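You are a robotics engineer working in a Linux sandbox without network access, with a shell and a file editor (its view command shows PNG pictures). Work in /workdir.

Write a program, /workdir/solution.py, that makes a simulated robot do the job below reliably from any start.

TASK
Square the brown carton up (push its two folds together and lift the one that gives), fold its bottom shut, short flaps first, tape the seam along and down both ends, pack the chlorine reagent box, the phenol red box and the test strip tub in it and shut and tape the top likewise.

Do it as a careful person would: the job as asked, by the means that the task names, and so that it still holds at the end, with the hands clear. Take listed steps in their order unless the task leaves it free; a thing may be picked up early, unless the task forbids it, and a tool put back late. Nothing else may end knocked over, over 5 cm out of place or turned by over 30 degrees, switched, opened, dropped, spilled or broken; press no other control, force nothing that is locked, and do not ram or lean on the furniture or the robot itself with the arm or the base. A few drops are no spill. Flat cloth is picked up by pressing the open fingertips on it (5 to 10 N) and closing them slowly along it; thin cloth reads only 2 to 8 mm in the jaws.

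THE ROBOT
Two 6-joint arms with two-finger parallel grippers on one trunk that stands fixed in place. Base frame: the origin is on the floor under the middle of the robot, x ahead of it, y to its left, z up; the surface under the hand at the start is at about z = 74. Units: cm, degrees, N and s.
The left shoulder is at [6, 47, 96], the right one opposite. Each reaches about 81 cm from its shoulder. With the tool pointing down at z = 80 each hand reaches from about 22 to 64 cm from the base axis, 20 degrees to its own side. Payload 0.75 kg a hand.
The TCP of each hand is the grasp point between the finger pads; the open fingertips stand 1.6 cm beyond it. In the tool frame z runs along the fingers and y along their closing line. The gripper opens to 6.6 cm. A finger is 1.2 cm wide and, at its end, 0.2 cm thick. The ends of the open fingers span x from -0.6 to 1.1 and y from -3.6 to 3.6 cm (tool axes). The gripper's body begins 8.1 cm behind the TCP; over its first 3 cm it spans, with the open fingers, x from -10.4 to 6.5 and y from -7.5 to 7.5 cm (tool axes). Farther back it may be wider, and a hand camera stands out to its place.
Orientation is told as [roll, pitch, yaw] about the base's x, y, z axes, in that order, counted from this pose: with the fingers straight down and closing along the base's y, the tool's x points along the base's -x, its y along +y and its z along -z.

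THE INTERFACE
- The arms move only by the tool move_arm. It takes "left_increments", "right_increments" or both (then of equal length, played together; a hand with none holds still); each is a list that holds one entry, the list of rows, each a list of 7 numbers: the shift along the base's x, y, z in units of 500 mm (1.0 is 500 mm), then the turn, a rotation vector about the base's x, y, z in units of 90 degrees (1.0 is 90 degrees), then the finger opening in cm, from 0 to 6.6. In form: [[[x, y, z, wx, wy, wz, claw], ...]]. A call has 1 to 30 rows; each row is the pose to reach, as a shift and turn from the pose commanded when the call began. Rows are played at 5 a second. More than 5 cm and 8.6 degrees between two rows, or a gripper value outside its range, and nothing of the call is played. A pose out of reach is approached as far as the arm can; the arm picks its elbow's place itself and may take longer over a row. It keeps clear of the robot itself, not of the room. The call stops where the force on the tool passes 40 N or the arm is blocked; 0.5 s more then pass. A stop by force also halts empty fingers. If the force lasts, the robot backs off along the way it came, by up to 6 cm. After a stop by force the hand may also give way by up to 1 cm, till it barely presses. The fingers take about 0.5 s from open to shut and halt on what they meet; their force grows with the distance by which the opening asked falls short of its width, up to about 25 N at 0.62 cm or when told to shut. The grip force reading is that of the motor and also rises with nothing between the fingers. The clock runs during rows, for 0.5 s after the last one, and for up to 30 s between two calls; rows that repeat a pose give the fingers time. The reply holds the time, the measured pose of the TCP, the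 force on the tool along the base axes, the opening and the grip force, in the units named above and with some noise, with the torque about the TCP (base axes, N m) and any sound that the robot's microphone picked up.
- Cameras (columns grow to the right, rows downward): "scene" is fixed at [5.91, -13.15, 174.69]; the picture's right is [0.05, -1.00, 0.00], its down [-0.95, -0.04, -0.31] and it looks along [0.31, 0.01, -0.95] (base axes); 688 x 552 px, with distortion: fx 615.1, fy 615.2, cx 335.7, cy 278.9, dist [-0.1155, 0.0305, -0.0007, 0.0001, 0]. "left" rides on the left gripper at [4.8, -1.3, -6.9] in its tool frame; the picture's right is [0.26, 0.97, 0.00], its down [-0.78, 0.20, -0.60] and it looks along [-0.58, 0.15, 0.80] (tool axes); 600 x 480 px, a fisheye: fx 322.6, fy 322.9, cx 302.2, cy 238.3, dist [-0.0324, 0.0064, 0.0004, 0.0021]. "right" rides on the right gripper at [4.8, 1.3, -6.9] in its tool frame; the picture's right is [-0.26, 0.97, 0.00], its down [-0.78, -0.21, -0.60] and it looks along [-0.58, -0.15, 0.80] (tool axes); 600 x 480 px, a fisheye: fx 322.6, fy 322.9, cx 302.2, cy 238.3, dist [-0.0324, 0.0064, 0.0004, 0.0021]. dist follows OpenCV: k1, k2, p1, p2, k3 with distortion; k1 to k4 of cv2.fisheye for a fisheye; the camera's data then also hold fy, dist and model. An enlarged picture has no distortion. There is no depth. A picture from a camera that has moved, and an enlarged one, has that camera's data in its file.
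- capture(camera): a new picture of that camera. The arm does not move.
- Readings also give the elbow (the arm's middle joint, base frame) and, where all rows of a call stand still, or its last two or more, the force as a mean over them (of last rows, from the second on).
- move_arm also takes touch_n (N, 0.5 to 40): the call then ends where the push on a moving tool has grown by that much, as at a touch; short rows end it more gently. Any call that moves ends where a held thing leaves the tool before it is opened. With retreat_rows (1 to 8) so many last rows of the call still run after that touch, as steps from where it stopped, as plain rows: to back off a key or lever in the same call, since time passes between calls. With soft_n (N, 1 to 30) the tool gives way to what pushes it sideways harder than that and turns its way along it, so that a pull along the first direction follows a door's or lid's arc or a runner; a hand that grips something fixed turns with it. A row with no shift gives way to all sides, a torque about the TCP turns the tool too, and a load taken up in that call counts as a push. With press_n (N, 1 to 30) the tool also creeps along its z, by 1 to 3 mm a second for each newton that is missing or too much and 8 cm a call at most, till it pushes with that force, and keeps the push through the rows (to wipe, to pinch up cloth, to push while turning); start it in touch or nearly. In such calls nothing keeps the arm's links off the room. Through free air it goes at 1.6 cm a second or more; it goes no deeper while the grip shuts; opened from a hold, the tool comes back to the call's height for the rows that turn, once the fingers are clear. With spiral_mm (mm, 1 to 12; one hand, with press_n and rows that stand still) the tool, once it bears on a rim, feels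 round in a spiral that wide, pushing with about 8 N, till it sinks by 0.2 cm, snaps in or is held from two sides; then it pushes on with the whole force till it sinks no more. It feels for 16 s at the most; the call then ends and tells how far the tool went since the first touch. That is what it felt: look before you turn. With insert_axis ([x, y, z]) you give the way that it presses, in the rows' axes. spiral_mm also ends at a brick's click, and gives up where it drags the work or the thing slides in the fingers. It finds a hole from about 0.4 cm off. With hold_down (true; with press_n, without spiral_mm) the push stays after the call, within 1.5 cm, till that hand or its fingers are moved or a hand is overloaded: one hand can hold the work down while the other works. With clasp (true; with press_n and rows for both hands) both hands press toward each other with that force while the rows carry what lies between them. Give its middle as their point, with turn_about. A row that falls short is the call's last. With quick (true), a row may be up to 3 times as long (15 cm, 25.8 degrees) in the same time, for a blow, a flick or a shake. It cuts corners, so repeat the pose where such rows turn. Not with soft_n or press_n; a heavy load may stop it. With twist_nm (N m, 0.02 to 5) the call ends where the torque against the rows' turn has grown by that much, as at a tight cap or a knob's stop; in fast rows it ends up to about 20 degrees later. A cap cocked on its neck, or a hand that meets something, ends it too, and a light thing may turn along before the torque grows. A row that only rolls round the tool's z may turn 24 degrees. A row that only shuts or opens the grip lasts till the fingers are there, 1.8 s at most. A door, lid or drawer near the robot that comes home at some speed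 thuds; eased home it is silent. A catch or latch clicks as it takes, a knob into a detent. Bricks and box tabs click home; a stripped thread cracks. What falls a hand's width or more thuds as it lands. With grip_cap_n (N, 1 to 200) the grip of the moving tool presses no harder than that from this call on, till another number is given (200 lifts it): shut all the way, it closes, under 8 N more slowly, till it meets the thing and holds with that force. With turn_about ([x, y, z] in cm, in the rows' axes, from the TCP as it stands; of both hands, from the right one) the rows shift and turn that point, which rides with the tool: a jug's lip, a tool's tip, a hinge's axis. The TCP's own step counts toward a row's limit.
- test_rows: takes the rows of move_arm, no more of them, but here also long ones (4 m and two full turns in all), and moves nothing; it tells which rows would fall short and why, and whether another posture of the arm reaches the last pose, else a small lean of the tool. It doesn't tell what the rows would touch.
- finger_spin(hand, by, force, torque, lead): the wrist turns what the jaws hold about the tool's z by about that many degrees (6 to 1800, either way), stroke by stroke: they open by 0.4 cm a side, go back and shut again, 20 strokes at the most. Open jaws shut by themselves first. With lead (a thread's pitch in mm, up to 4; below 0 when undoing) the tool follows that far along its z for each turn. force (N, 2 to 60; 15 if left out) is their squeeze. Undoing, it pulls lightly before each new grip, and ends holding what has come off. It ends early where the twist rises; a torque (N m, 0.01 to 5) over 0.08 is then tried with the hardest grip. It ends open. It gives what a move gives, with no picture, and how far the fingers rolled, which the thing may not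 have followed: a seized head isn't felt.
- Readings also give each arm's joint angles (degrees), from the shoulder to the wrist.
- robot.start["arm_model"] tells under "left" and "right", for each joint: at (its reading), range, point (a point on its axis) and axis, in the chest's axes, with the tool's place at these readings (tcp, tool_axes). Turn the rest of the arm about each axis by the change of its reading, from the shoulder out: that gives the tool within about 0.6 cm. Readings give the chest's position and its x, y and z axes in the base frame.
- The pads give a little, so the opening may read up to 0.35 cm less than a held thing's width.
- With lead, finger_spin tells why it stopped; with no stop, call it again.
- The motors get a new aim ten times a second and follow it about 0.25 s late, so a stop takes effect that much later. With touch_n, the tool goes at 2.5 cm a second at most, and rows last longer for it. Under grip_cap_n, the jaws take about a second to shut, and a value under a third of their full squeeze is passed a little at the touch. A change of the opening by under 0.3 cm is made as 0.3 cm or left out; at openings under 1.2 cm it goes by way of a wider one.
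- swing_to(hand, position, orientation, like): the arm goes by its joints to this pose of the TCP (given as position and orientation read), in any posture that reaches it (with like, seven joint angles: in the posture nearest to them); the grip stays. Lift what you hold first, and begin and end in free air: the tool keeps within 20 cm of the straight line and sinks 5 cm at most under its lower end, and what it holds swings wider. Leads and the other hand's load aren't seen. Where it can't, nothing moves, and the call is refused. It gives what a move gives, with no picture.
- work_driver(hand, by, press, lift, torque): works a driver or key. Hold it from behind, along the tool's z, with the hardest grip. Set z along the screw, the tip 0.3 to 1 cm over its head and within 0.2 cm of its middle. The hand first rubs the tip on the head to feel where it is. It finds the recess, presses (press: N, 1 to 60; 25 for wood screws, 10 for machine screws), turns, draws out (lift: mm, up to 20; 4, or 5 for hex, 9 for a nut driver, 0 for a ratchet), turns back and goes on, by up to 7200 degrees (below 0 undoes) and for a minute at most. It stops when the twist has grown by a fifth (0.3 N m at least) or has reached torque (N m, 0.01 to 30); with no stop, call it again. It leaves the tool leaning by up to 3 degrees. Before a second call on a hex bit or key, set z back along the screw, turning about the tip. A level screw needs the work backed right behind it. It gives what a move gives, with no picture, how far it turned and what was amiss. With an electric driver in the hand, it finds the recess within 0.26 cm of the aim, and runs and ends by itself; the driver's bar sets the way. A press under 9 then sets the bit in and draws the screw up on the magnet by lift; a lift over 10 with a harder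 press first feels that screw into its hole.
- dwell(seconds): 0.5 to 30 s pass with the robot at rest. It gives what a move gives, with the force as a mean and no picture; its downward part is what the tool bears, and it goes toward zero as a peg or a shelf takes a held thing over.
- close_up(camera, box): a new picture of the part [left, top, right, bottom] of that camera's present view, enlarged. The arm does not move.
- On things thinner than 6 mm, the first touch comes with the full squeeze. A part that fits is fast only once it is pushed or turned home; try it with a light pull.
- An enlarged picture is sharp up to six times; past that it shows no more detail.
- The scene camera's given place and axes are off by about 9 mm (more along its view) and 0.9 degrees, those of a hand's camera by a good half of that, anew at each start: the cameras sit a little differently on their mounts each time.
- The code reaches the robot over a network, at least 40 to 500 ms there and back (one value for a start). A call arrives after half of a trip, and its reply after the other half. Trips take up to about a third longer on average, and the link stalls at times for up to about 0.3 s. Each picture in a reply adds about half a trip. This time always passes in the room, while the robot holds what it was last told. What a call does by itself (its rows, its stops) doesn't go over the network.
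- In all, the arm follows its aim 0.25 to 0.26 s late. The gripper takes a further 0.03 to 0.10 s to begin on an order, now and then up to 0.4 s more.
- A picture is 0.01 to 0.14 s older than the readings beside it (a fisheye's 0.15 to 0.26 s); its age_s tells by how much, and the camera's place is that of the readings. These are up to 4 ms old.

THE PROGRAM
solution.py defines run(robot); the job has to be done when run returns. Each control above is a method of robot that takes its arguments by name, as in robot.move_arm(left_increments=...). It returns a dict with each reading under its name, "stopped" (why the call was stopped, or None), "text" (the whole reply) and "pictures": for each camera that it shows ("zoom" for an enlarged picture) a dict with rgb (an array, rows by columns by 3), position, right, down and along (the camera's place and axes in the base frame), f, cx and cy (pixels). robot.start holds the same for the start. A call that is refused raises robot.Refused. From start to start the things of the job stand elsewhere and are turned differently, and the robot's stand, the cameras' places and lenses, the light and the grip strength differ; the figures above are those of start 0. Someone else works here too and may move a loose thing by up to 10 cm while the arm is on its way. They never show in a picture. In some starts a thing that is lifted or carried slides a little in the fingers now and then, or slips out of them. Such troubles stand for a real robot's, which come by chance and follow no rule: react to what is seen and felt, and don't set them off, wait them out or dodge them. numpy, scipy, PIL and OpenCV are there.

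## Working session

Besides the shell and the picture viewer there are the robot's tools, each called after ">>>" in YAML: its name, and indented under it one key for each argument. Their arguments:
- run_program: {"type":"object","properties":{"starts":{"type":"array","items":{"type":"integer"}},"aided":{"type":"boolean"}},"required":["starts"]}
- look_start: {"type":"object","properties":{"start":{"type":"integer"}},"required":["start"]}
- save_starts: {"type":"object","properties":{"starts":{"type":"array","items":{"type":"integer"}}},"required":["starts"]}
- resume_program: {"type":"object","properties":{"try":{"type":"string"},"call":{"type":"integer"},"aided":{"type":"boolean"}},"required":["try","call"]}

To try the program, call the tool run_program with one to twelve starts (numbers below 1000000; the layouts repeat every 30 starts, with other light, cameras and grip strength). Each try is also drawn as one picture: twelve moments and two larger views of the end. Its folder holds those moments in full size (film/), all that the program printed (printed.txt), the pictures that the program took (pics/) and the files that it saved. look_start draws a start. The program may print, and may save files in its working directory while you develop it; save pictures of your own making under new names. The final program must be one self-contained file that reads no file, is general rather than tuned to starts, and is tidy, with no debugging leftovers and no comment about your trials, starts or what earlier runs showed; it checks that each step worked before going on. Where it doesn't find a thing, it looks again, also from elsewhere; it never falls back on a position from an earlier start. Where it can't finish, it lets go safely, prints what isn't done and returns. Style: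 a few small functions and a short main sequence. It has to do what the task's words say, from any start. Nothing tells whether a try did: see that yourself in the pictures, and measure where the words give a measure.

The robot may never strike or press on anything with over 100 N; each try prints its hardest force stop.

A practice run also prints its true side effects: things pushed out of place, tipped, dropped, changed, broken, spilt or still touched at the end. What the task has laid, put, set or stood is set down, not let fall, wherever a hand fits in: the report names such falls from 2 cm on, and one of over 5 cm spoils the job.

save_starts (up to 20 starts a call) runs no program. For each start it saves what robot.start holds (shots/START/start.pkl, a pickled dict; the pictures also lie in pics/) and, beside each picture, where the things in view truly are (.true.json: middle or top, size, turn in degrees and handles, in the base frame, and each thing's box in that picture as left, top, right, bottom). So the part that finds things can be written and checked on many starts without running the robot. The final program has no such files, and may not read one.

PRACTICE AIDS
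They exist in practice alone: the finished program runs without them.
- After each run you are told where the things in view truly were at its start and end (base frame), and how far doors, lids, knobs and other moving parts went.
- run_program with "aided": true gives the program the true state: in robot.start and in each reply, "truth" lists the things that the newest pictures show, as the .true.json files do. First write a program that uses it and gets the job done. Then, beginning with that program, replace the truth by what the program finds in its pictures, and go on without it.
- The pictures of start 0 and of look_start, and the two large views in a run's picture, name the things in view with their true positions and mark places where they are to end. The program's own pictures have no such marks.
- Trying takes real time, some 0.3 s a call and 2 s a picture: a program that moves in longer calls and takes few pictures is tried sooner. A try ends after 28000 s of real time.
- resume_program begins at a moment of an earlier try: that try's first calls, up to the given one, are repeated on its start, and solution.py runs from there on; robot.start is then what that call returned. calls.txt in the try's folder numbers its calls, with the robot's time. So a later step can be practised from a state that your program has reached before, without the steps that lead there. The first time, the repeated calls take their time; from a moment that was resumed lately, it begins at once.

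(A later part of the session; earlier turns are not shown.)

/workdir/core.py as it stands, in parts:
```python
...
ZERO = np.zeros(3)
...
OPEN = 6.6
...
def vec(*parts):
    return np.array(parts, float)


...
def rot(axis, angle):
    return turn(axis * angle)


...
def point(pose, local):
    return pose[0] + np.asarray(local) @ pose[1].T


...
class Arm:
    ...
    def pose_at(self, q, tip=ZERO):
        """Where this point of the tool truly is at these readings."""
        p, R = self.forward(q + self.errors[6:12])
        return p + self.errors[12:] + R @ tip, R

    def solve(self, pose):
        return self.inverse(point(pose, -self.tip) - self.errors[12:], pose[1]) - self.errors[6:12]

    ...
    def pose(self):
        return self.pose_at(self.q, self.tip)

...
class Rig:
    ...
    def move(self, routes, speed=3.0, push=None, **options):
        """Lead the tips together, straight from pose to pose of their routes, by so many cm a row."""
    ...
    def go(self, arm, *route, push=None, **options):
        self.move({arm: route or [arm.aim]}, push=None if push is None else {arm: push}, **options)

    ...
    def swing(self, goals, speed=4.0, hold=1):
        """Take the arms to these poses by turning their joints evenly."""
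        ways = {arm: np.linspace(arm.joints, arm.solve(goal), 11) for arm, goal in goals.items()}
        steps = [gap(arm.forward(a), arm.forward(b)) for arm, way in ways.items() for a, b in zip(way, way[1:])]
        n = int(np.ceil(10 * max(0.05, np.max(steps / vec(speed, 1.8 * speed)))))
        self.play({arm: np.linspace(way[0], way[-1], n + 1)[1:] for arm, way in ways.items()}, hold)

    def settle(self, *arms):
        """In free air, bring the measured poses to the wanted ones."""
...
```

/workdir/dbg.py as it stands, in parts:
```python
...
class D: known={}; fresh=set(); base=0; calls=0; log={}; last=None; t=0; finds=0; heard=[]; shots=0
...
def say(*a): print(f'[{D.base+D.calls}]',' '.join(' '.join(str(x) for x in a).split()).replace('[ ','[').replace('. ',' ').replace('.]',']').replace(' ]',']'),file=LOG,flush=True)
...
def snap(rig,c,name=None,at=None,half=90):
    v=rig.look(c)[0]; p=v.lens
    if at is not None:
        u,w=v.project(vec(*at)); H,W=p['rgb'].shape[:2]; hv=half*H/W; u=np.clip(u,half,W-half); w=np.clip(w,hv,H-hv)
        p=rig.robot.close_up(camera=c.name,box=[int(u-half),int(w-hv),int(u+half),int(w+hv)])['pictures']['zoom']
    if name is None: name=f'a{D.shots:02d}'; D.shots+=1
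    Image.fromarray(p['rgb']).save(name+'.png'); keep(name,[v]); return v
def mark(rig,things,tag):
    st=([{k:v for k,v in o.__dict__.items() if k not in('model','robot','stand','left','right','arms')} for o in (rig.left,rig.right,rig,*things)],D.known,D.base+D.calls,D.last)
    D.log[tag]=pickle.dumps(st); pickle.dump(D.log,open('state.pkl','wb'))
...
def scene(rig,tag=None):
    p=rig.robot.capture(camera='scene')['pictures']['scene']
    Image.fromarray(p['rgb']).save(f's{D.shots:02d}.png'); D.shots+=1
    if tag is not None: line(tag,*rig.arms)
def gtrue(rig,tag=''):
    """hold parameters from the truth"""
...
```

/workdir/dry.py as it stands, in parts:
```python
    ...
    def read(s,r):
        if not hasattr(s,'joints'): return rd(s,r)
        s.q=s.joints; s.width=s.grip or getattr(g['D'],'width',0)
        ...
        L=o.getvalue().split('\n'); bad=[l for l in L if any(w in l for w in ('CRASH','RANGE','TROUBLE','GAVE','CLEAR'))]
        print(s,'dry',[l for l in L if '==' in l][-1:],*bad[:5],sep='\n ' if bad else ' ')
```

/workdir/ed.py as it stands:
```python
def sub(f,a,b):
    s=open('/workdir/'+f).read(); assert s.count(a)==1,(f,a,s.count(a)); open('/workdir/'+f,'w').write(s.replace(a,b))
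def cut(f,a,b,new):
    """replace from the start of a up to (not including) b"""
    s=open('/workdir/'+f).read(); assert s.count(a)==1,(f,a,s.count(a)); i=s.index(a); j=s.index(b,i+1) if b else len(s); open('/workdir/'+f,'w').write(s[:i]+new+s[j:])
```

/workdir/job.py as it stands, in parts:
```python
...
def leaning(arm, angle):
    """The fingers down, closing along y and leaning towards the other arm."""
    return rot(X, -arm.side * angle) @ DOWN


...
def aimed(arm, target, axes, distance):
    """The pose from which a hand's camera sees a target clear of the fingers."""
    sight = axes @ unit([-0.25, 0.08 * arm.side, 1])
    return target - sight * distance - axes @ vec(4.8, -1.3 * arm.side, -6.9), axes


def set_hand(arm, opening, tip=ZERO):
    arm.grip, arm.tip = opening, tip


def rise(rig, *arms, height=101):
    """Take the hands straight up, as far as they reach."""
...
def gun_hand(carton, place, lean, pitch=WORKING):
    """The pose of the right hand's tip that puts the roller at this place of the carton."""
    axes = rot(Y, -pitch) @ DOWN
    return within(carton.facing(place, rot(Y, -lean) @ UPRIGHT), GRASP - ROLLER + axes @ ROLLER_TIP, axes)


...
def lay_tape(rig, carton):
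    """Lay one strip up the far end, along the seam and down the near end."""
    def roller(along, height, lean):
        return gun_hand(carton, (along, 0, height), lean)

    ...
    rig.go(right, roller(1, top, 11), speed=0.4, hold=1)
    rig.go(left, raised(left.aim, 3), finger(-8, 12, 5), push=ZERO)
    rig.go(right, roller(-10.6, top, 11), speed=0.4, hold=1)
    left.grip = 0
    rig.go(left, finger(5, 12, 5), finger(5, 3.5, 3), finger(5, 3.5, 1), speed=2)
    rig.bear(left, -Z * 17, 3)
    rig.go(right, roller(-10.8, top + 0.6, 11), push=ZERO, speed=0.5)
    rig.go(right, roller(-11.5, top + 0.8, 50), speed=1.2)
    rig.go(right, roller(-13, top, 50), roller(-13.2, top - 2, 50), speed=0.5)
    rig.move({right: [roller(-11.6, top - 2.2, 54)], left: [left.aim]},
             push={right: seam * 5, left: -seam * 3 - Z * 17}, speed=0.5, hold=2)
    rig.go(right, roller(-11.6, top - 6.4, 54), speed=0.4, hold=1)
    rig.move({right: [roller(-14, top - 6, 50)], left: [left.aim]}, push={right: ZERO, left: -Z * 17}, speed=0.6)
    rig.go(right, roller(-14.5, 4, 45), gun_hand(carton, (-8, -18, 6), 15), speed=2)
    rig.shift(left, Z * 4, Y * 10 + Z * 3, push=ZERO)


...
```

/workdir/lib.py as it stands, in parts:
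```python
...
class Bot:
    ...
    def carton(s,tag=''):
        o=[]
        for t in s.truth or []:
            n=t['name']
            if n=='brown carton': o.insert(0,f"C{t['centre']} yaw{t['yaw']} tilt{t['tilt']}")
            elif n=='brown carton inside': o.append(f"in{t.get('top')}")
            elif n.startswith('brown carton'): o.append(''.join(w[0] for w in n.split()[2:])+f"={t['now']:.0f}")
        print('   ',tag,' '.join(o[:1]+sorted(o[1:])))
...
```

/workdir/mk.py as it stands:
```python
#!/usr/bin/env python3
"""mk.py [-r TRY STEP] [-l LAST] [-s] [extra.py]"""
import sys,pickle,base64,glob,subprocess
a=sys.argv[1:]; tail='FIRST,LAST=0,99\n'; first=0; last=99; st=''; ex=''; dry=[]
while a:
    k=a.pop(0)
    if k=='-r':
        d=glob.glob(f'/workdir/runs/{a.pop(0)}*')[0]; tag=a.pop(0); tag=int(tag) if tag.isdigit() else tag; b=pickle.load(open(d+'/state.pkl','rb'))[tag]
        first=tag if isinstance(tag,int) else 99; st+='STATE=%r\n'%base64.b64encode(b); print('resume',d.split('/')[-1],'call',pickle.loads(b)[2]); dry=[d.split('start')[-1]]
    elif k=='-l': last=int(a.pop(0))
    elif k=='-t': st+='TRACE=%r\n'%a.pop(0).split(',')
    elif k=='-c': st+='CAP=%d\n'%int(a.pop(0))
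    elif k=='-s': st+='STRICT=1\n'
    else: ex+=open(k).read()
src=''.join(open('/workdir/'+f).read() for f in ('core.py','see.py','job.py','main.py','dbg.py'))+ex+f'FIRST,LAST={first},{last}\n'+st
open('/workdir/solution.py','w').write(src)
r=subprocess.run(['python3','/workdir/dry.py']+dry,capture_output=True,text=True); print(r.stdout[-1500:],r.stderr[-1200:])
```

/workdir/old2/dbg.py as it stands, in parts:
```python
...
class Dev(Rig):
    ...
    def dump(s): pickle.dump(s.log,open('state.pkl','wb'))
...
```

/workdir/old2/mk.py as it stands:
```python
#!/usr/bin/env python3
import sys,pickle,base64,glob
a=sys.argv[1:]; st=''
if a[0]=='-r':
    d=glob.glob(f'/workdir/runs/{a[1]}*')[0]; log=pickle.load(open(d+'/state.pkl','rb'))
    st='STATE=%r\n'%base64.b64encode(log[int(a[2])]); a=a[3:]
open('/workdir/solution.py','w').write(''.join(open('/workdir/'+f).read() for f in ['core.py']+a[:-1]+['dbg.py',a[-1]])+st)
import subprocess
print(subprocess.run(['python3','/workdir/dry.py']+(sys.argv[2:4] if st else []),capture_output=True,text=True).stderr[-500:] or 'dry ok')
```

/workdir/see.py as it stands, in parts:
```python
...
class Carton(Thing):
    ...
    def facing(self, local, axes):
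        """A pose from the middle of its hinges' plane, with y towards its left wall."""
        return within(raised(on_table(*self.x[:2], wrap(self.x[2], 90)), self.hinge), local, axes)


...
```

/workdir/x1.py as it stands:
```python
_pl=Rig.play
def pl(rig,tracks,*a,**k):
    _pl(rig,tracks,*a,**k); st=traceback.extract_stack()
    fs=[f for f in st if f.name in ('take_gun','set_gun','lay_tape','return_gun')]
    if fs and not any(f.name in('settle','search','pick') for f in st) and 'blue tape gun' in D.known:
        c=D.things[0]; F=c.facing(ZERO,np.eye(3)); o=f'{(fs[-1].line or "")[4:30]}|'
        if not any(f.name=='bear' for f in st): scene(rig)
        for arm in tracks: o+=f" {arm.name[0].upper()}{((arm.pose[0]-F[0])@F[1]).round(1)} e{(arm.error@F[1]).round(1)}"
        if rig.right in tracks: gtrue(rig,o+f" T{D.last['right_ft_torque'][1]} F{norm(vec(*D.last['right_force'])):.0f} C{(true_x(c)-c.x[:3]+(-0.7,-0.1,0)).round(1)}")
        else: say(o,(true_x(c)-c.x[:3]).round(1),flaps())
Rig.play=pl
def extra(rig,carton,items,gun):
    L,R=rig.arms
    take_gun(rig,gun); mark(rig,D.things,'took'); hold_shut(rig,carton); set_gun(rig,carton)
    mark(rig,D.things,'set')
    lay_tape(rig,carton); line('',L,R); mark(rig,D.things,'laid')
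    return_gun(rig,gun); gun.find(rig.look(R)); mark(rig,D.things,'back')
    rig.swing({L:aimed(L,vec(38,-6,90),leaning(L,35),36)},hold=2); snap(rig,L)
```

```bash
cd /workdir && tail -n +8 runs/084_start12/log.txt | cut -c1-200
```

```text
[353] bear(right, -Z * 8, 3)| R[10.1 0.2 2.2] e[-0.1 0.2 0.5] T0.2 F11 C[-0.2 0.5 1.4] p-12 k-0 [-0.4 -0.2 -0.1] ro [10.5 1 1.9] w2.17
[354] bear(right, -Z * 8, 3)| R[10.1 0.1 2.3] e[-0.1 0.1 0] T0.04 F3 C[-0.2 0.5 1.4] p-12 k-0 [-0.4 -0.2 -0] ro [10.4 1 1.8] w2.17
[356] go(right, roller(1, top, 1| R[1.3 -0.2 2.2] e[0.3 -0.2 -0] T-0.19 F9 C[-0.2 0.5 1.4] p-12 k0 [-0.3 -0.2 0] ro [1.4 0.9 1.9] w2.17 ['rip, rip, rip']
[358] go(left, raised(left.aim, | L[-8 12.2 5] e[-0 0.2 0] [0.5 0.6 1.4] W=90 bb=90 bt=2 fb=90 lb=90 rb=90
[360] go(right, roller(-10.6, to| R[-10.3 -0.1 2.2] e[0.3 -0.1 -0.1] T-0.2 F8 C[-0.2 0.5 1.4] p-12 k-0 [-0.3 -0.2 -0.1] ro [-9.9 0.8 1.9] w2.17 ['rip, rip, rip']
[362] go(left, finger(5, 12, 5),| L[4.7 3.5 0.9] e[-0.3 0 -0.1] [0.5 0.5 1.6] W=90 bb=90 bt=1 fb=90 lb=90 rb=90
[363] bear(left, -Z * 17, 3)| L[4.7 3.5 0.4] e[-0.3 -0 -0.2] [0.5 0.5 1.4] W=90 bb=90 bt=1 fb=90 lb=90 rb=90
[364] bear(left, -Z * 17, 3)| L[4.7 3.4 0.4] e[-0.3 -0.1 0.4] [0.5 0.4 1.4] W=90 bb=90 fb=90 ft=1 lb=90 rb=90
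[365] bear(left, -Z * 17, 3)| L[4.7 3.7 0.4] e[-0.3 0.2 0] [0.5 0.6 1.4] W=90 bb=90 bt=2 fb=90 ft=-1 lb=90 rb=90
[367] go(right, roller(-10.8, to| R[-11 0 2.5] e[-0.2 0 -0.4] T0.11 F12 C[-0.2 0.5 1.4] p-12 k-0 [-0.3 -0.2 -0.1] ro [-10.6 0.9 2.2] w2.17
[369] go(right, roller(-11.5, to| R[-12 0.1 2.9] e[-0.5 0.1 -0.1] T0.29 F2 C[-0.2 0.5 1.6] p-13 k0 [-0.3 -0.1 -0] ro [-11.8 0.9 2.7] w2.17
[371] go(right, roller(-13, top,| R[-13.4 -0 0.3] e[-0.2 -0 0] T0.27 F3 C[-0.2 0.5 1.6] p-12 k0 [-0.2 -0 -0.1] ro [-13.3 1 0.1] w2.17
[373] move({right: [roller(-11.6| R[-12.8 0.5 0.5] e[-1.2 0.5 0.4] L[4.7 3.6 0.4] e[-0.3 0.1 0] T0.79 F8 C[-0.2 0.5 1.4] p-14 k2 [-0.2 0 -0.1] ro [-13.1 0.8 -0.1] w2.19 ['rip']
[375] go(right, roller(-11.6, to| R[-12.5 1.6 0.3] e[-0.9 1.6 4.4] T-0.81 F22 C[0.3 1 1.4] p-16 k1 [-0.1 0.1 -0.1] ro [-12.8 1.3 -0.3] w2.19
[377] move({right: [roller(-14, | R[-13.5 1 -0.9] e[0.5 1 2.9] L[5 4 0.4] e[0 0.5 0] T-0.98 F2 C[0.3 0.8 1.1] p-14 k-2 [-0.1 -0.1 -0.1] ro [-12.8 1.3 -0.2] w2.2
[379] go(right, roller(-14.5, 4,| R[-8 -17.9 5.9] e[-0 0.1 -0.1] T0.23 F9 C[0.3 0.8 1.1] p-13 k0 [-0.2 -0.1 0] ro [-8 -17.4 5.7] w2.17 ['snap']
[381] shift(left, Z * 4, Y * 10 | L[2.9 13.5 7.3] e[-0 0.2 -0] [0.7 1 1.6] W=91 bb=90 bt=2 fb=90 ft=-2 lb=90 rb=90
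[381] L[42.5 6.4 99] e[0.1 0.2 -0] F[10 -7 -0] w0.0 R[25.2 -22.1 97.7] e[-0 0.1 -0] F[2 2 -7] w2.17 C[36.2, -12.7, 86.6] y-10 t90 W=91 bb=90 bt=2 fb=90 ft=-2 lb=90 rb=90
[384] swing({arm: CARRY}, speed=| R[4.2 -43.8 7.5] e[-0.1 0 0.2] T0.01 F10 C[-0 0.9 1.6] p35 k0 [-0.9 -0.1 -0.1] ro [20.9 -43.3 -3.1] w2.17
[386] go(arm, gun.at(GRASP + Z *| R[10.1 -45.2 -3.4] e[-0.2 -0 0.1] T0.49 F8 C[-0 0.9 1.6] p36 k1 [-0.9 -0.1 -0] ro [26.5 -43.6 -14.2] w2.17
[388] go(arm, gun.at(GRASP + (1.| R[8.4 -45.6 -8.1] e[0 0.1 0.4] T0.01 F3 C[-0 0.9 1.6] p23 k1 [-0.6 -0.1 -0] ro [26.5 -43.7 -14.8] w2.19
[390] go(arm, gun.at(GRASP + Z *| R[6.7 -46.1 -15.4] e[-0.2 -0 0.1] T0.12 F4 C[-0 0.9 1.6] p0 k0 [-0.3 -0 -0] ro [25.7 -43.9 -14.8] w2.17
[392] clench(arm, OPEN)| R[6.7 -46.1 -15.4] e[-0.2 -0 0.1] T0.22 F3 C[-0 0.9 1.6] p-0 k1 [-0.1 0 0.1] ro [25.6 -44.2 -14.7] w6.59
[394] go(arm, backed(arm.aim, 12| R[6.8 -46.2 -3.4] e[-0.1 -0 0.1] T-0.26 F6 C[-0 0.9 1.6] p0 k1 [-0.1 0 12.1] ro [25.6 -44.2 -14.7] w6.59
[395] NOT FOUND tape gun 0.58 [39.5 -50.7 4]
[395] GAVE UP the tape gun is not to be seen
```

```bash
cd /workdir && ls runs/084_start12/*.png | tr '\n' ' '; ./ms 084 's1[0-5]' 3 200,220,440,440 426
```

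```text
runs/084_start12/film.png runs/084_start12/s00.png runs/084_start12/s01.png runs/084_start12/s02.png runs/084_start12/s03.png runs/084_start12/s04.png runs/084_start12/s05.png runs/084_start12/s06.png runs/084_start12/s07.png runs/084_start12/s08.png runs/084_start12/s09.png runs/084_start12/s10.png runs/084_start12/s11.png runs/084_start12/s12.png runs/084_start12/s13.png runs/084_start12/s14.png runs/084_start12/s15.png runs/084_start12/s16.png runs/084_start12/s17.png runs/084_start12/s18.png runs/084_start12/s19.png runs/084_start12/s20.png runs/084_start12/s21.png runs/084_start12/s22.png 6
```

View /workdir/v/m.jpg

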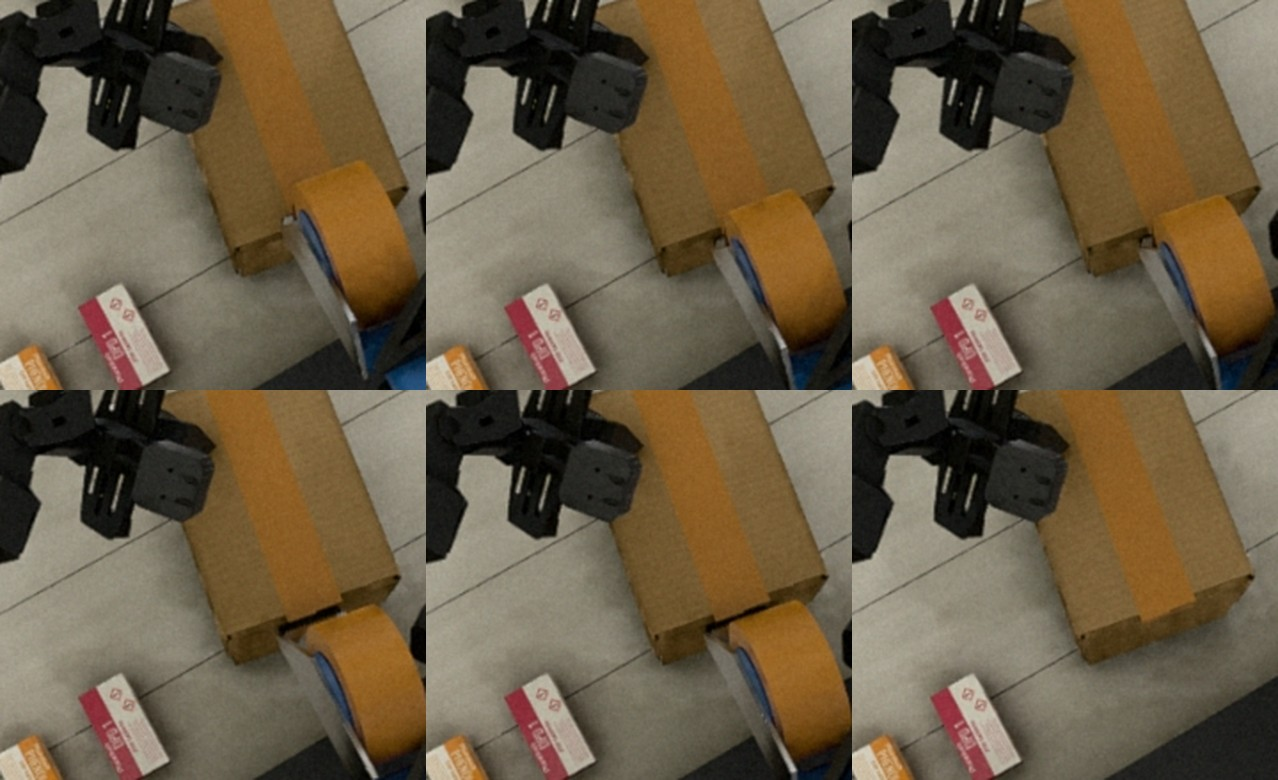

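```bash
cd /workdir && cat > x2.py <<'E'
def extra(rig,carton,items,gun):
    L,R=rig.arms; set_hand(L,OPEN)
    rig.go(R,gun_hand(carton,(-6,-14,9),10),hold=2); rig.settle(R); scene(rig); gtrue(rig)
    p=R.pose[0]; say(p)
    F=carton.facing(ZERO,np.eye(3))
    for ax in (F[1]@leaning(L,65),F[1]@leaning(L,65)@rot(Z,90)):
        P=aimed(L,p+Z*2,ax,24); say(L.solve(P).round(0),P[0])
        rig.swing({L:P},hold=2); snap(rig,L,at=p+Z*2,half=70)
    pickle.dump((R.pose,R.pose_at(R.q)),open('hand.pkl','wb'))
    rise(rig,L,height=108)
    t=point(F,(11.3,0,-2)); P=aimed(L,t,rot(Y,25)@leaning(L,50),26); say(L.solve(P).round(0),P[0])
    rig.swing({L:P},hold=2); snap(rig,L,at=t,half=110)
    rig.swing({L:(vec(36,18,108),leaning(L,40))})
    t=point(F,(-11.3,0,-1)); P=aimed(L,t,rot(Y,-20)@leaning(L,45),26); say(L.solve(P).round(0),P[0])
    rig.swing({L:P},hold=2); snap(rig,L,at=t,half=110)
E
python3 mk.py -r 084 laid -s -c 60 x2.py; grep -v '==' /dev/null; python3 - <<'E'
import subprocess
s=open('/workdir/dry.py').read()
if 'VERBOSE' not in s:
    s=s.replace("        print(s,'dry'","        if os.environ.get('VERBOSE'): print(o.getvalue())\n        print(s,'dry'"); open('/workdir/dry.py','w').write(s)
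E
VERBOSE=1 python3 dry.py 12
```

```text
resume 084_start12 call 381
12 dry ['[381] == end t=0']
 
[381] == end t=0
[382] [28.05 -18.67 100.7]
[382] [51 15 84 64 48 8] [30.07 -4.23 110.1]
[383] [50 16 86 66 48 -86] [30.65 -3.68 108.69]
[385] [28 53 28 53 85 41] [51.71 4.98 101.45]
[387] [71 -16 126 0 19 60] [19.77 8.52 102.79]

12 dry ['[381] == end t=0']
```

>>> resume_program:
  try: "084_start12"
  call: 381
  aided: true

```text
start 12: the program ran to its end; ended at 760 s after 17 calls; force stops 0; side effects: test gun is still touched; picture: runs/085_start12/film.png
truly, at the start (base frame, cm): brown carton middle [36.0, -4.1, 74.2], turned -78.0 degrees; chlorine reagent box middle [42.6, 20.5, 75.7], turned -34.0 degrees; brown carton inside top [31.6, -5.0, 81.8], turned -78.0 degrees; phenol red box middle [31.6, 26.9, 75.5], turned 141.0 degrees; test strip tub middle [55.7, 16.3, 76.2], turned -112.0 degrees; brown carton left bottom flap middle [26.9, -2.5, 74.8], turned to 0.0 degrees (shut 90.0, open 0.0); brown carton left top flap middle [43.5, 1.1, 74.8], turned to 0.0 degrees (shut 90.0, open 0.0); brown carton front bottom flap middle [27.3, -6.0, 74.2], turned to 0.0 degrees (shut 90.0, open 0.0); brown carton left wall middle [35.2, -0.7, 74.8], turned to 2.0 degrees (shut 90.0, open 0.0); brown carton back bottom flap middle [30.5, -20.6, 75.1], turned to 0.0 degrees (shut 90.0, open 0.0); brown carton back wall middle [39.2, -18.7, 75.1], turned to 178.0 degrees (shut 90.0, open 0.0); brown carton front top flap middle [44.7, -2.2, 74.2], turned to 0.0 degrees (shut 90.0, open 0.0); brown carton back top flap middle [47.9, -16.8, 75.1], turned to 0.0 degrees (shut 90.0, open 0.0)
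truly, at the end (base frame, cm): brown carton middle [36.2, -12.7, 86.6], turned -10.0 degrees; chlorine reagent box middle [27.8, 16.3, 75.7], turned 0.0 degrees; brown carton inside top [37.6, -5.2, 91.1], turned -10.0 degrees; phenol red box middle [27.8, 26.1, 75.5], turned -180.0 degrees; test strip tub middle [55.7, 19.0, 76.2], turned -113.0 degrees; blue tape gun middle [31.3, -18.7, 114.9], turned -2.0 degrees; brown carton left bottom flap middle [30.3, -3.8, 91.3], turned to 89.9 degrees (shut 90.0, open 0.0); brown carton left wall middle [26.5, -3.2, 86.6], turned to 90.6 degrees (shut 90.0, open 0.0); brown carton back bottom flap middle [38.1, -1.3, 91.7], turned to 89.9 degrees (shut 90.0, open 0.0); brown carton back wall middle [38.8, 2.4, 86.6], turned to 89.4 degrees (shut 90.0, open 0.0); brown carton front bottom flap middle [36.9, -9.0, 91.7], turned to 90.2 degrees (shut 90.0, open 0.0); brown carton left top flap middle [26.5, -3.2, 78.2], turned to 0.3 degrees (shut 90.0, open 0.0); brown carton right bottom flap middle [44.7, -6.5, 91.3], turned to 89.9 degrees (shut 90.0, open 0.0); brown carton back top flap middle [38.8, 2.3, 77.8], turned to 1.7 degrees (shut 90.0, open 0.0); brown carton right wall middle [48.5, -7.2, 86.6], turned to 90.6 degrees (shut 90.0, open 0.0); brown carton front top flap middle [36.2, -12.8, 77.8], turned to -1.1 degrees (shut 90.0, open 0.0)
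truly, parts that move: brown carton left bottom flap turns from 90 (shut) to 0 (open) degrees: 0 at the start, 0 to 90 on the way, 89.9 at the end; brown carton left top flap turns from 90 (shut) to 0 (open) degrees: 0 at the start, 0 to 0.3 on the way, 0.3 at the end; brown carton front bottom flap turns from 90 (shut) to 0 (open) degrees: 0 at the start, 0 to 90.3 on the way, 90.2 at the end; brown carton left wall turns from 90 (shut) to 0 (open) degrees: 2 at the start, 2 to 90.6 on the way, 90.6 at the end; brown carton back bottom flap turns from 90 (shut) to 0 (open) degrees: 0 at the start, 0 to 89.9 on the way, 89.9 at the end; brown carton back wall turns from 90 (shut) to 0 (open) degrees: 178 at the start, 89.4 to 178 on the way, 89.4 at the end; brown carton front top flap turns from 90 (shut) to 0 (open) degrees: 0 at the start, -3.8 to 1.1 on the way, -1.1 at the end; brown carton back top flap turns from 90 (shut) to 0 (open) degrees: 0 at the start, 0 to 5.3 on the way, 1.7 at the end
```

```bash
cd /workdir && cat runs/085_start12/log.txt | cut -c1-200; ./ms 085 'a*' 2 - 640
```

```text
[381] == end t=733
[384] p-13 k1 [-0.2 -0.3 0.1] ro [-5.9 -13.2 8.7] w2.17
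[384] [28.09 -18.69 100.61]
[384] [51 15 84 64 48 8] [30.11 -4.25 110.01]
[387] [50 16 86 66 48 -86] [30.68 -3.7 108.6]
[391] [28 53 28 53 85 41] [51.71 4.98 101.45]
[395] [71 -16 126 0 19 60] [19.77 8.52 102.79]
4
```

View /workdir/v/m.jpg

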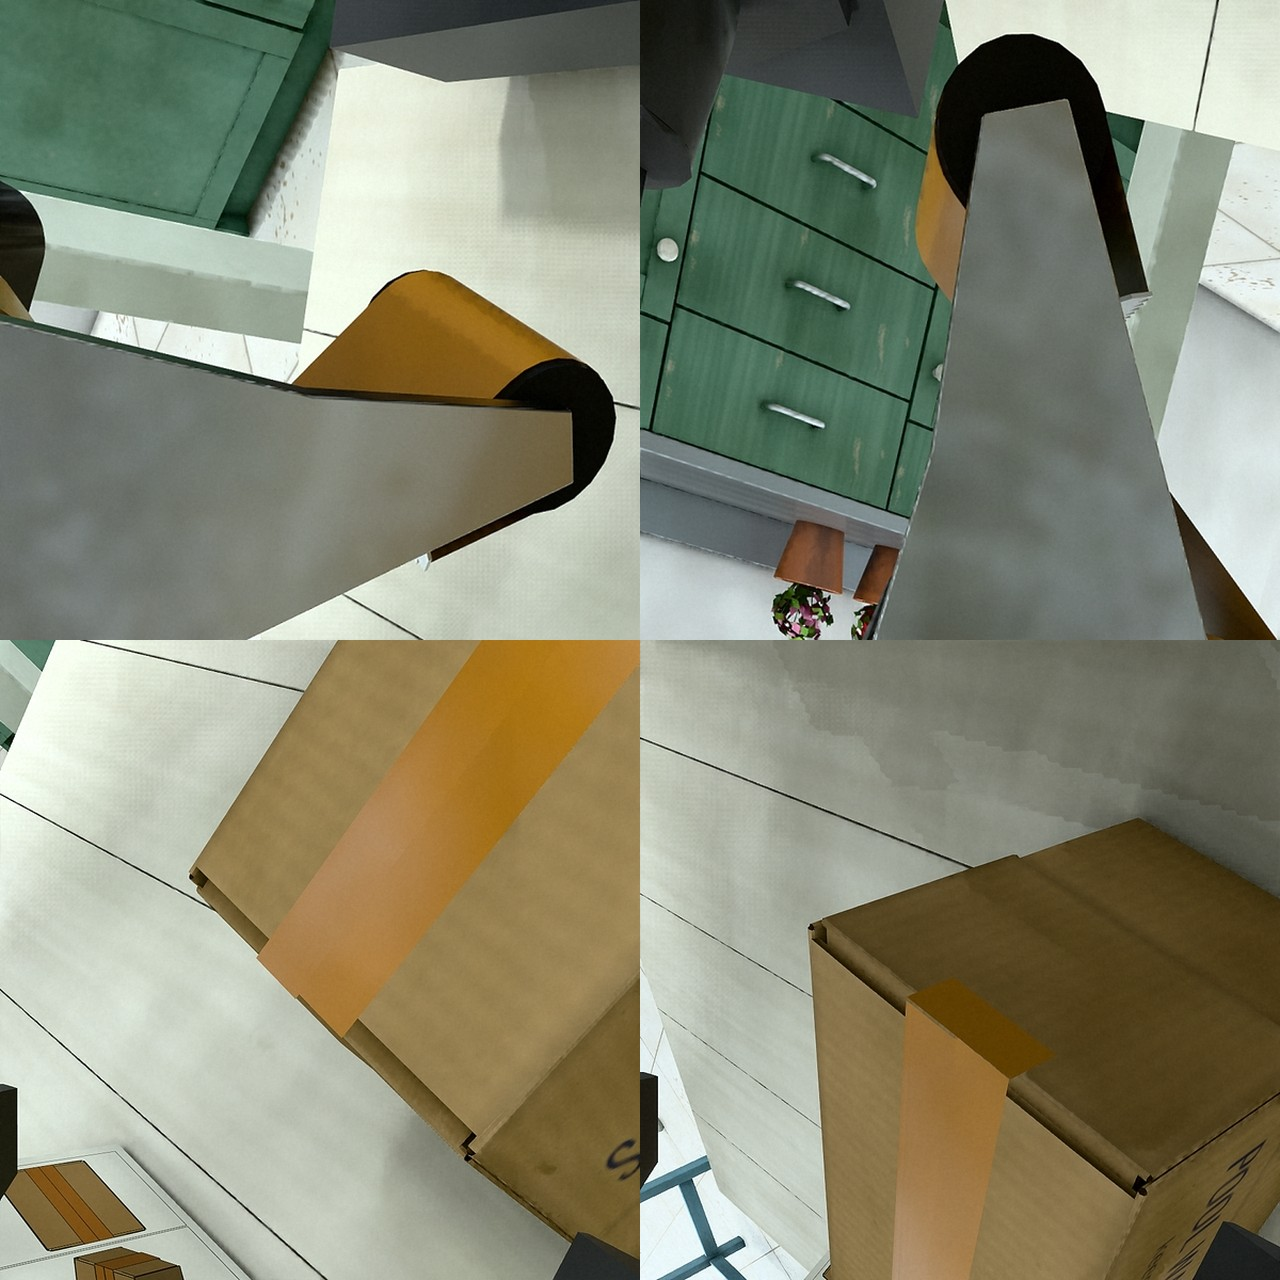

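```bash
cd /workdir && python3 - <<'E'
from ed import *
cut('job.py','    rig.go(right, roller(-13, top, 50)','    rig.go(right, roller(-14.5, 4, 45)','''    rig.go(right, roller(-13, top, 55), roller(-13.4, top - 3.6, 55), speed=0.5)
    rig.move({right: [roller(-12.2, top - 3.8, 58)], left: [left.aim]},
             push={right: seam * 6, left: -seam * 3 - Z * 17}, speed=0.5, hold=2)
    rig.go(right, roller(-12.2, top - 5, 58), speed=0.4, hold=1)
    rig.go(right, roller(-12.2, top - 6.6, 58), speed=0.4, hold=1)
    rig.move({right: [roller(-14, top - 6, 55)], left: [left.aim]}, push={right: ZERO, left: -Z * 17}, speed=0.6)
''')
E
cat > x2.py <<'E'
_rg=return_gun
def extra(rig,carton,items,gun):
    L,R=rig.arms
    lay_tape(rig,carton); mark(rig,D.things,'laid')
    F=carton.facing(ZERO,np.eye(3)); set_hand(L,OPEN); rise(rig,L,height=106)
    t=point(F,(-11.3,0,-1)); P=aimed(L,t,rot(Y,-20)@leaning(L,45),26)
    rig.swing({L:P},hold=2); snap(rig,L,at=t,half=110)
E
python3 mk.py -r 083 set -s -c 220 x1.py x2.py
```

```text
resume 083_start12 call 338
12 dry ['[338] == end t=0']
 
```

>>> resume_program:
  try: "083_start12"
  call: 338
  aided: true

```text
start 12: the program ran to its end; ended at 742 s after 50 calls; force stops 0; side effects: test gun is still touched; picture: runs/086_start12/film.png
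truly, at the start (base frame, cm): brown carton middle [36.0, -4.1, 74.2], turned -78.0 degrees; chlorine reagent box middle [42.6, 20.5, 75.7], turned -34.0 degrees; brown carton inside top [31.6, -5.0, 81.8], turned -78.0 degrees; phenol red box middle [31.6, 26.9, 75.5], turned 141.0 degrees; test strip tub middle [55.7, 16.3, 76.2], turned -112.0 degrees; brown carton left bottom flap middle [26.9, -2.5, 74.8], turned to 0.0 degrees (shut 90.0, open 0.0); brown carton left top flap middle [43.5, 1.1, 74.8], turned to 0.0 degrees (shut 90.0, open 0.0); brown carton front bottom flap middle [27.3, -6.0, 74.2], turned to 0.0 degrees (shut 90.0, open 0.0); brown carton left wall middle [35.2, -0.7, 74.8], turned to 2.0 degrees (shut 90.0, open 0.0); brown carton back bottom flap middle [30.5, -20.6, 75.1], turned to 0.0 degrees (shut 90.0, open 0.0); brown carton back wall middle [39.2, -18.7, 75.1], turned to 178.0 degrees (shut 90.0, open 0.0); brown carton front top flap middle [44.7, -2.2, 74.2], turned to 0.0 degrees (shut 90.0, open 0.0); brown carton back top flap middle [47.9, -16.8, 75.1], turned to 0.0 degrees (shut 90.0, open 0.0)
truly, at the end (base frame, cm): brown carton middle [36.0, -12.9, 86.6], turned -10.0 degrees; chlorine reagent box middle [27.8, 16.3, 75.7], turned 0.0 degrees; brown carton inside top [37.4, -5.3, 91.1], turned -10.0 degrees; phenol red box middle [27.8, 26.1, 75.5], turned -180.0 degrees; test strip tub middle [55.7, 19.0, 76.2], turned -113.0 degrees; blue tape gun middle [27.0, -21.8, 112.0], turned 0.0 degrees; brown carton left bottom flap middle [30.1, -4.0, 91.3], turned to 89.9 degrees (shut 90.0, open 0.0); brown carton left wall middle [26.3, -3.3, 86.6], turned to 90.6 degrees (shut 90.0, open 0.0); brown carton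 back bottom flap middle [37.9, -1.5, 91.7], turned to 90.0 degrees (shut 90.0, open 0.0); brown carton back wall middle [38.6, 2.3, 86.6], turned to 89.4 degrees (shut 90.0, open 0.0); brown carton front bottom flap middle [36.7, -9.1, 91.7], turned to 90.2 degrees (shut 90.0, open 0.0); brown carton left top flap middle [26.3, -3.3, 78.2], turned to 0.3 degrees (shut 90.0, open 0.0); brown carton right bottom flap middle [44.6, -6.6, 91.3], turned to 89.9 degrees (shut 90.0, open 0.0); brown carton back top flap middle [38.6, 2.2, 77.8], turned to 1.6 degrees (shut 90.0, open 0.0); brown carton right wall middle [48.3, -7.3, 86.6], turned to 90.6 degrees (shut 90.0, open 0.0)
truly, parts that move: brown carton left bottom flap turns from 90 (shut) to 0 (open) degrees: 0 at the start, 0 to 90 on the way, 89.9 at the end; brown carton left top flap turns from 90 (shut) to 0 (open) degrees: 0 at the start, 0 to 0.3 on the way, 0.3 at the end; brown carton front bottom flap turns from 90 (shut) to 0 (open) degrees: 0 at the start, 0 to 90.3 on the way, 90.2 at the end; brown carton left wall turns from 90 (shut) to 0 (open) degrees: 2 at the start, 2 to 90.6 on the way, 90.6 at the end; brown carton back bottom flap turns from 90 (shut) to 0 (open) degrees: 0 at the start, 0 to 90 on the way, 90 at the end; brown carton back wall turns from 90 (shut) to 0 (open) degrees: 178 at the start, 89.4 to 178 on the way, 89.4 at the end; brown carton front top flap turns from 90 (shut) to 0 (open) degrees: 0 at the start, -0.8 to 0.9 on the way, -0.7 at the end; brown carton back top flap turns from 90 (shut) to 0 (open) degrees: 0 at the start, -0.1 to 1.7 on the way, 1.6 at the end
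```

```bash
cd /workdir && tail -n +16 runs/086_start12/log.txt | cut -c1-200; ./ms 086 'a*' 2 - 500
```

```text
[366] bear(left, -Z * 17, 3)| L[4.7 3.6 0.4] e[-0.3 0.1 0] [0.5 0.5 1.6] W=91 bb=90 bt=1 fb=90 lb=90 rb=90
[368] go(right, roller(-10.8, to| R[-11 -0 2.5] e[-0.2 -0 -0.3] T0.05 F11 C[-0.2 0.5 1.4] p-12 k0 [-0.3 -0.2 -0.1] ro [-10.7 0.9 2.2] w2.17
[370] go(right, roller(-11.5, to| R[-11.8 0.1 3.1] e[-0.3 0.1 0.1] T0.25 F1 C[-0.2 0.5 1.6] p-12 k-0 [-0.3 -0.1 -0] ro [-11.4 1.1 2.9] w2.17
[372] go(right, roller(-13, top,| R[-13.7 0.1 -1.4] e[-0.3 0.1 -0.1] T0.37 F1 C[-0.2 0.5 1.6] p-12 k0 [-0.2 -0 -0.1] ro [-13.6 1 -1.5] w2.17
[374] move({right: [roller(-12.2| R[-12.9 0.2 -1.4] e[-0.7 0.2 0.1] L[4.7 3.7 0.4] e[-0.3 0.2 0] T0.85 F6 C[-0.2 0.5 1.6] p-13 k2 [-0.2 0 -0.1] ro [-13.2 0.8 -2.1] w2.19 ['rip']
[376] go(right, roller(-12.2, to| R[-12.8 0.3 -2.7] e[-0.6 0.3 0.1] T0.86 F6 C[-0.2 0.5 1.6] p-13 k3 [-0.1 -0 -0.1] ro [-13.2 0.8 -3.3] w2.19
[378] go(right, roller(-12.2, to| R[-12.6 0.1 -4.2] e[-0.4 0.1 0.1] T0.76 F6 C[-0.1 0.5 1.6] p-13 k3 [-0.2 -0 -0.1] ro [-13.1 0.7 -5.1] w2.2 ['rip']
[380] move({right: [roller(-14, | R[-14.2 -0.2 -4.2] e[-0.2 -0.2 -0.5] L[4.7 3.7 0.4] e[-0.3 0.2 0] T0.22 F13 C[-0.1 0.6 1.4] p-13 k3 [-0.1 -0.1 -0] ro [-14.8 0.5 -5] w2.2
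[382] go(right, roller(-14.5, 4,| R[-8 -17.9 5.9] e[0 0.1 -0.1] T0.23 F9 C[-0.1 0.6 1.4] p-13 k3 [-0.2 -0.1 -0] ro [-9 -17.2 5.6] w2.2 ['snap']
[384] shift(left, Z * 4, Y * 10 | L[3 13.6 7.3] e[0.1 0.3 -0] [0.5 0.9 1.6] W=91 bb=90 bt=2 fb=90 lb=90 rb=90
1
```

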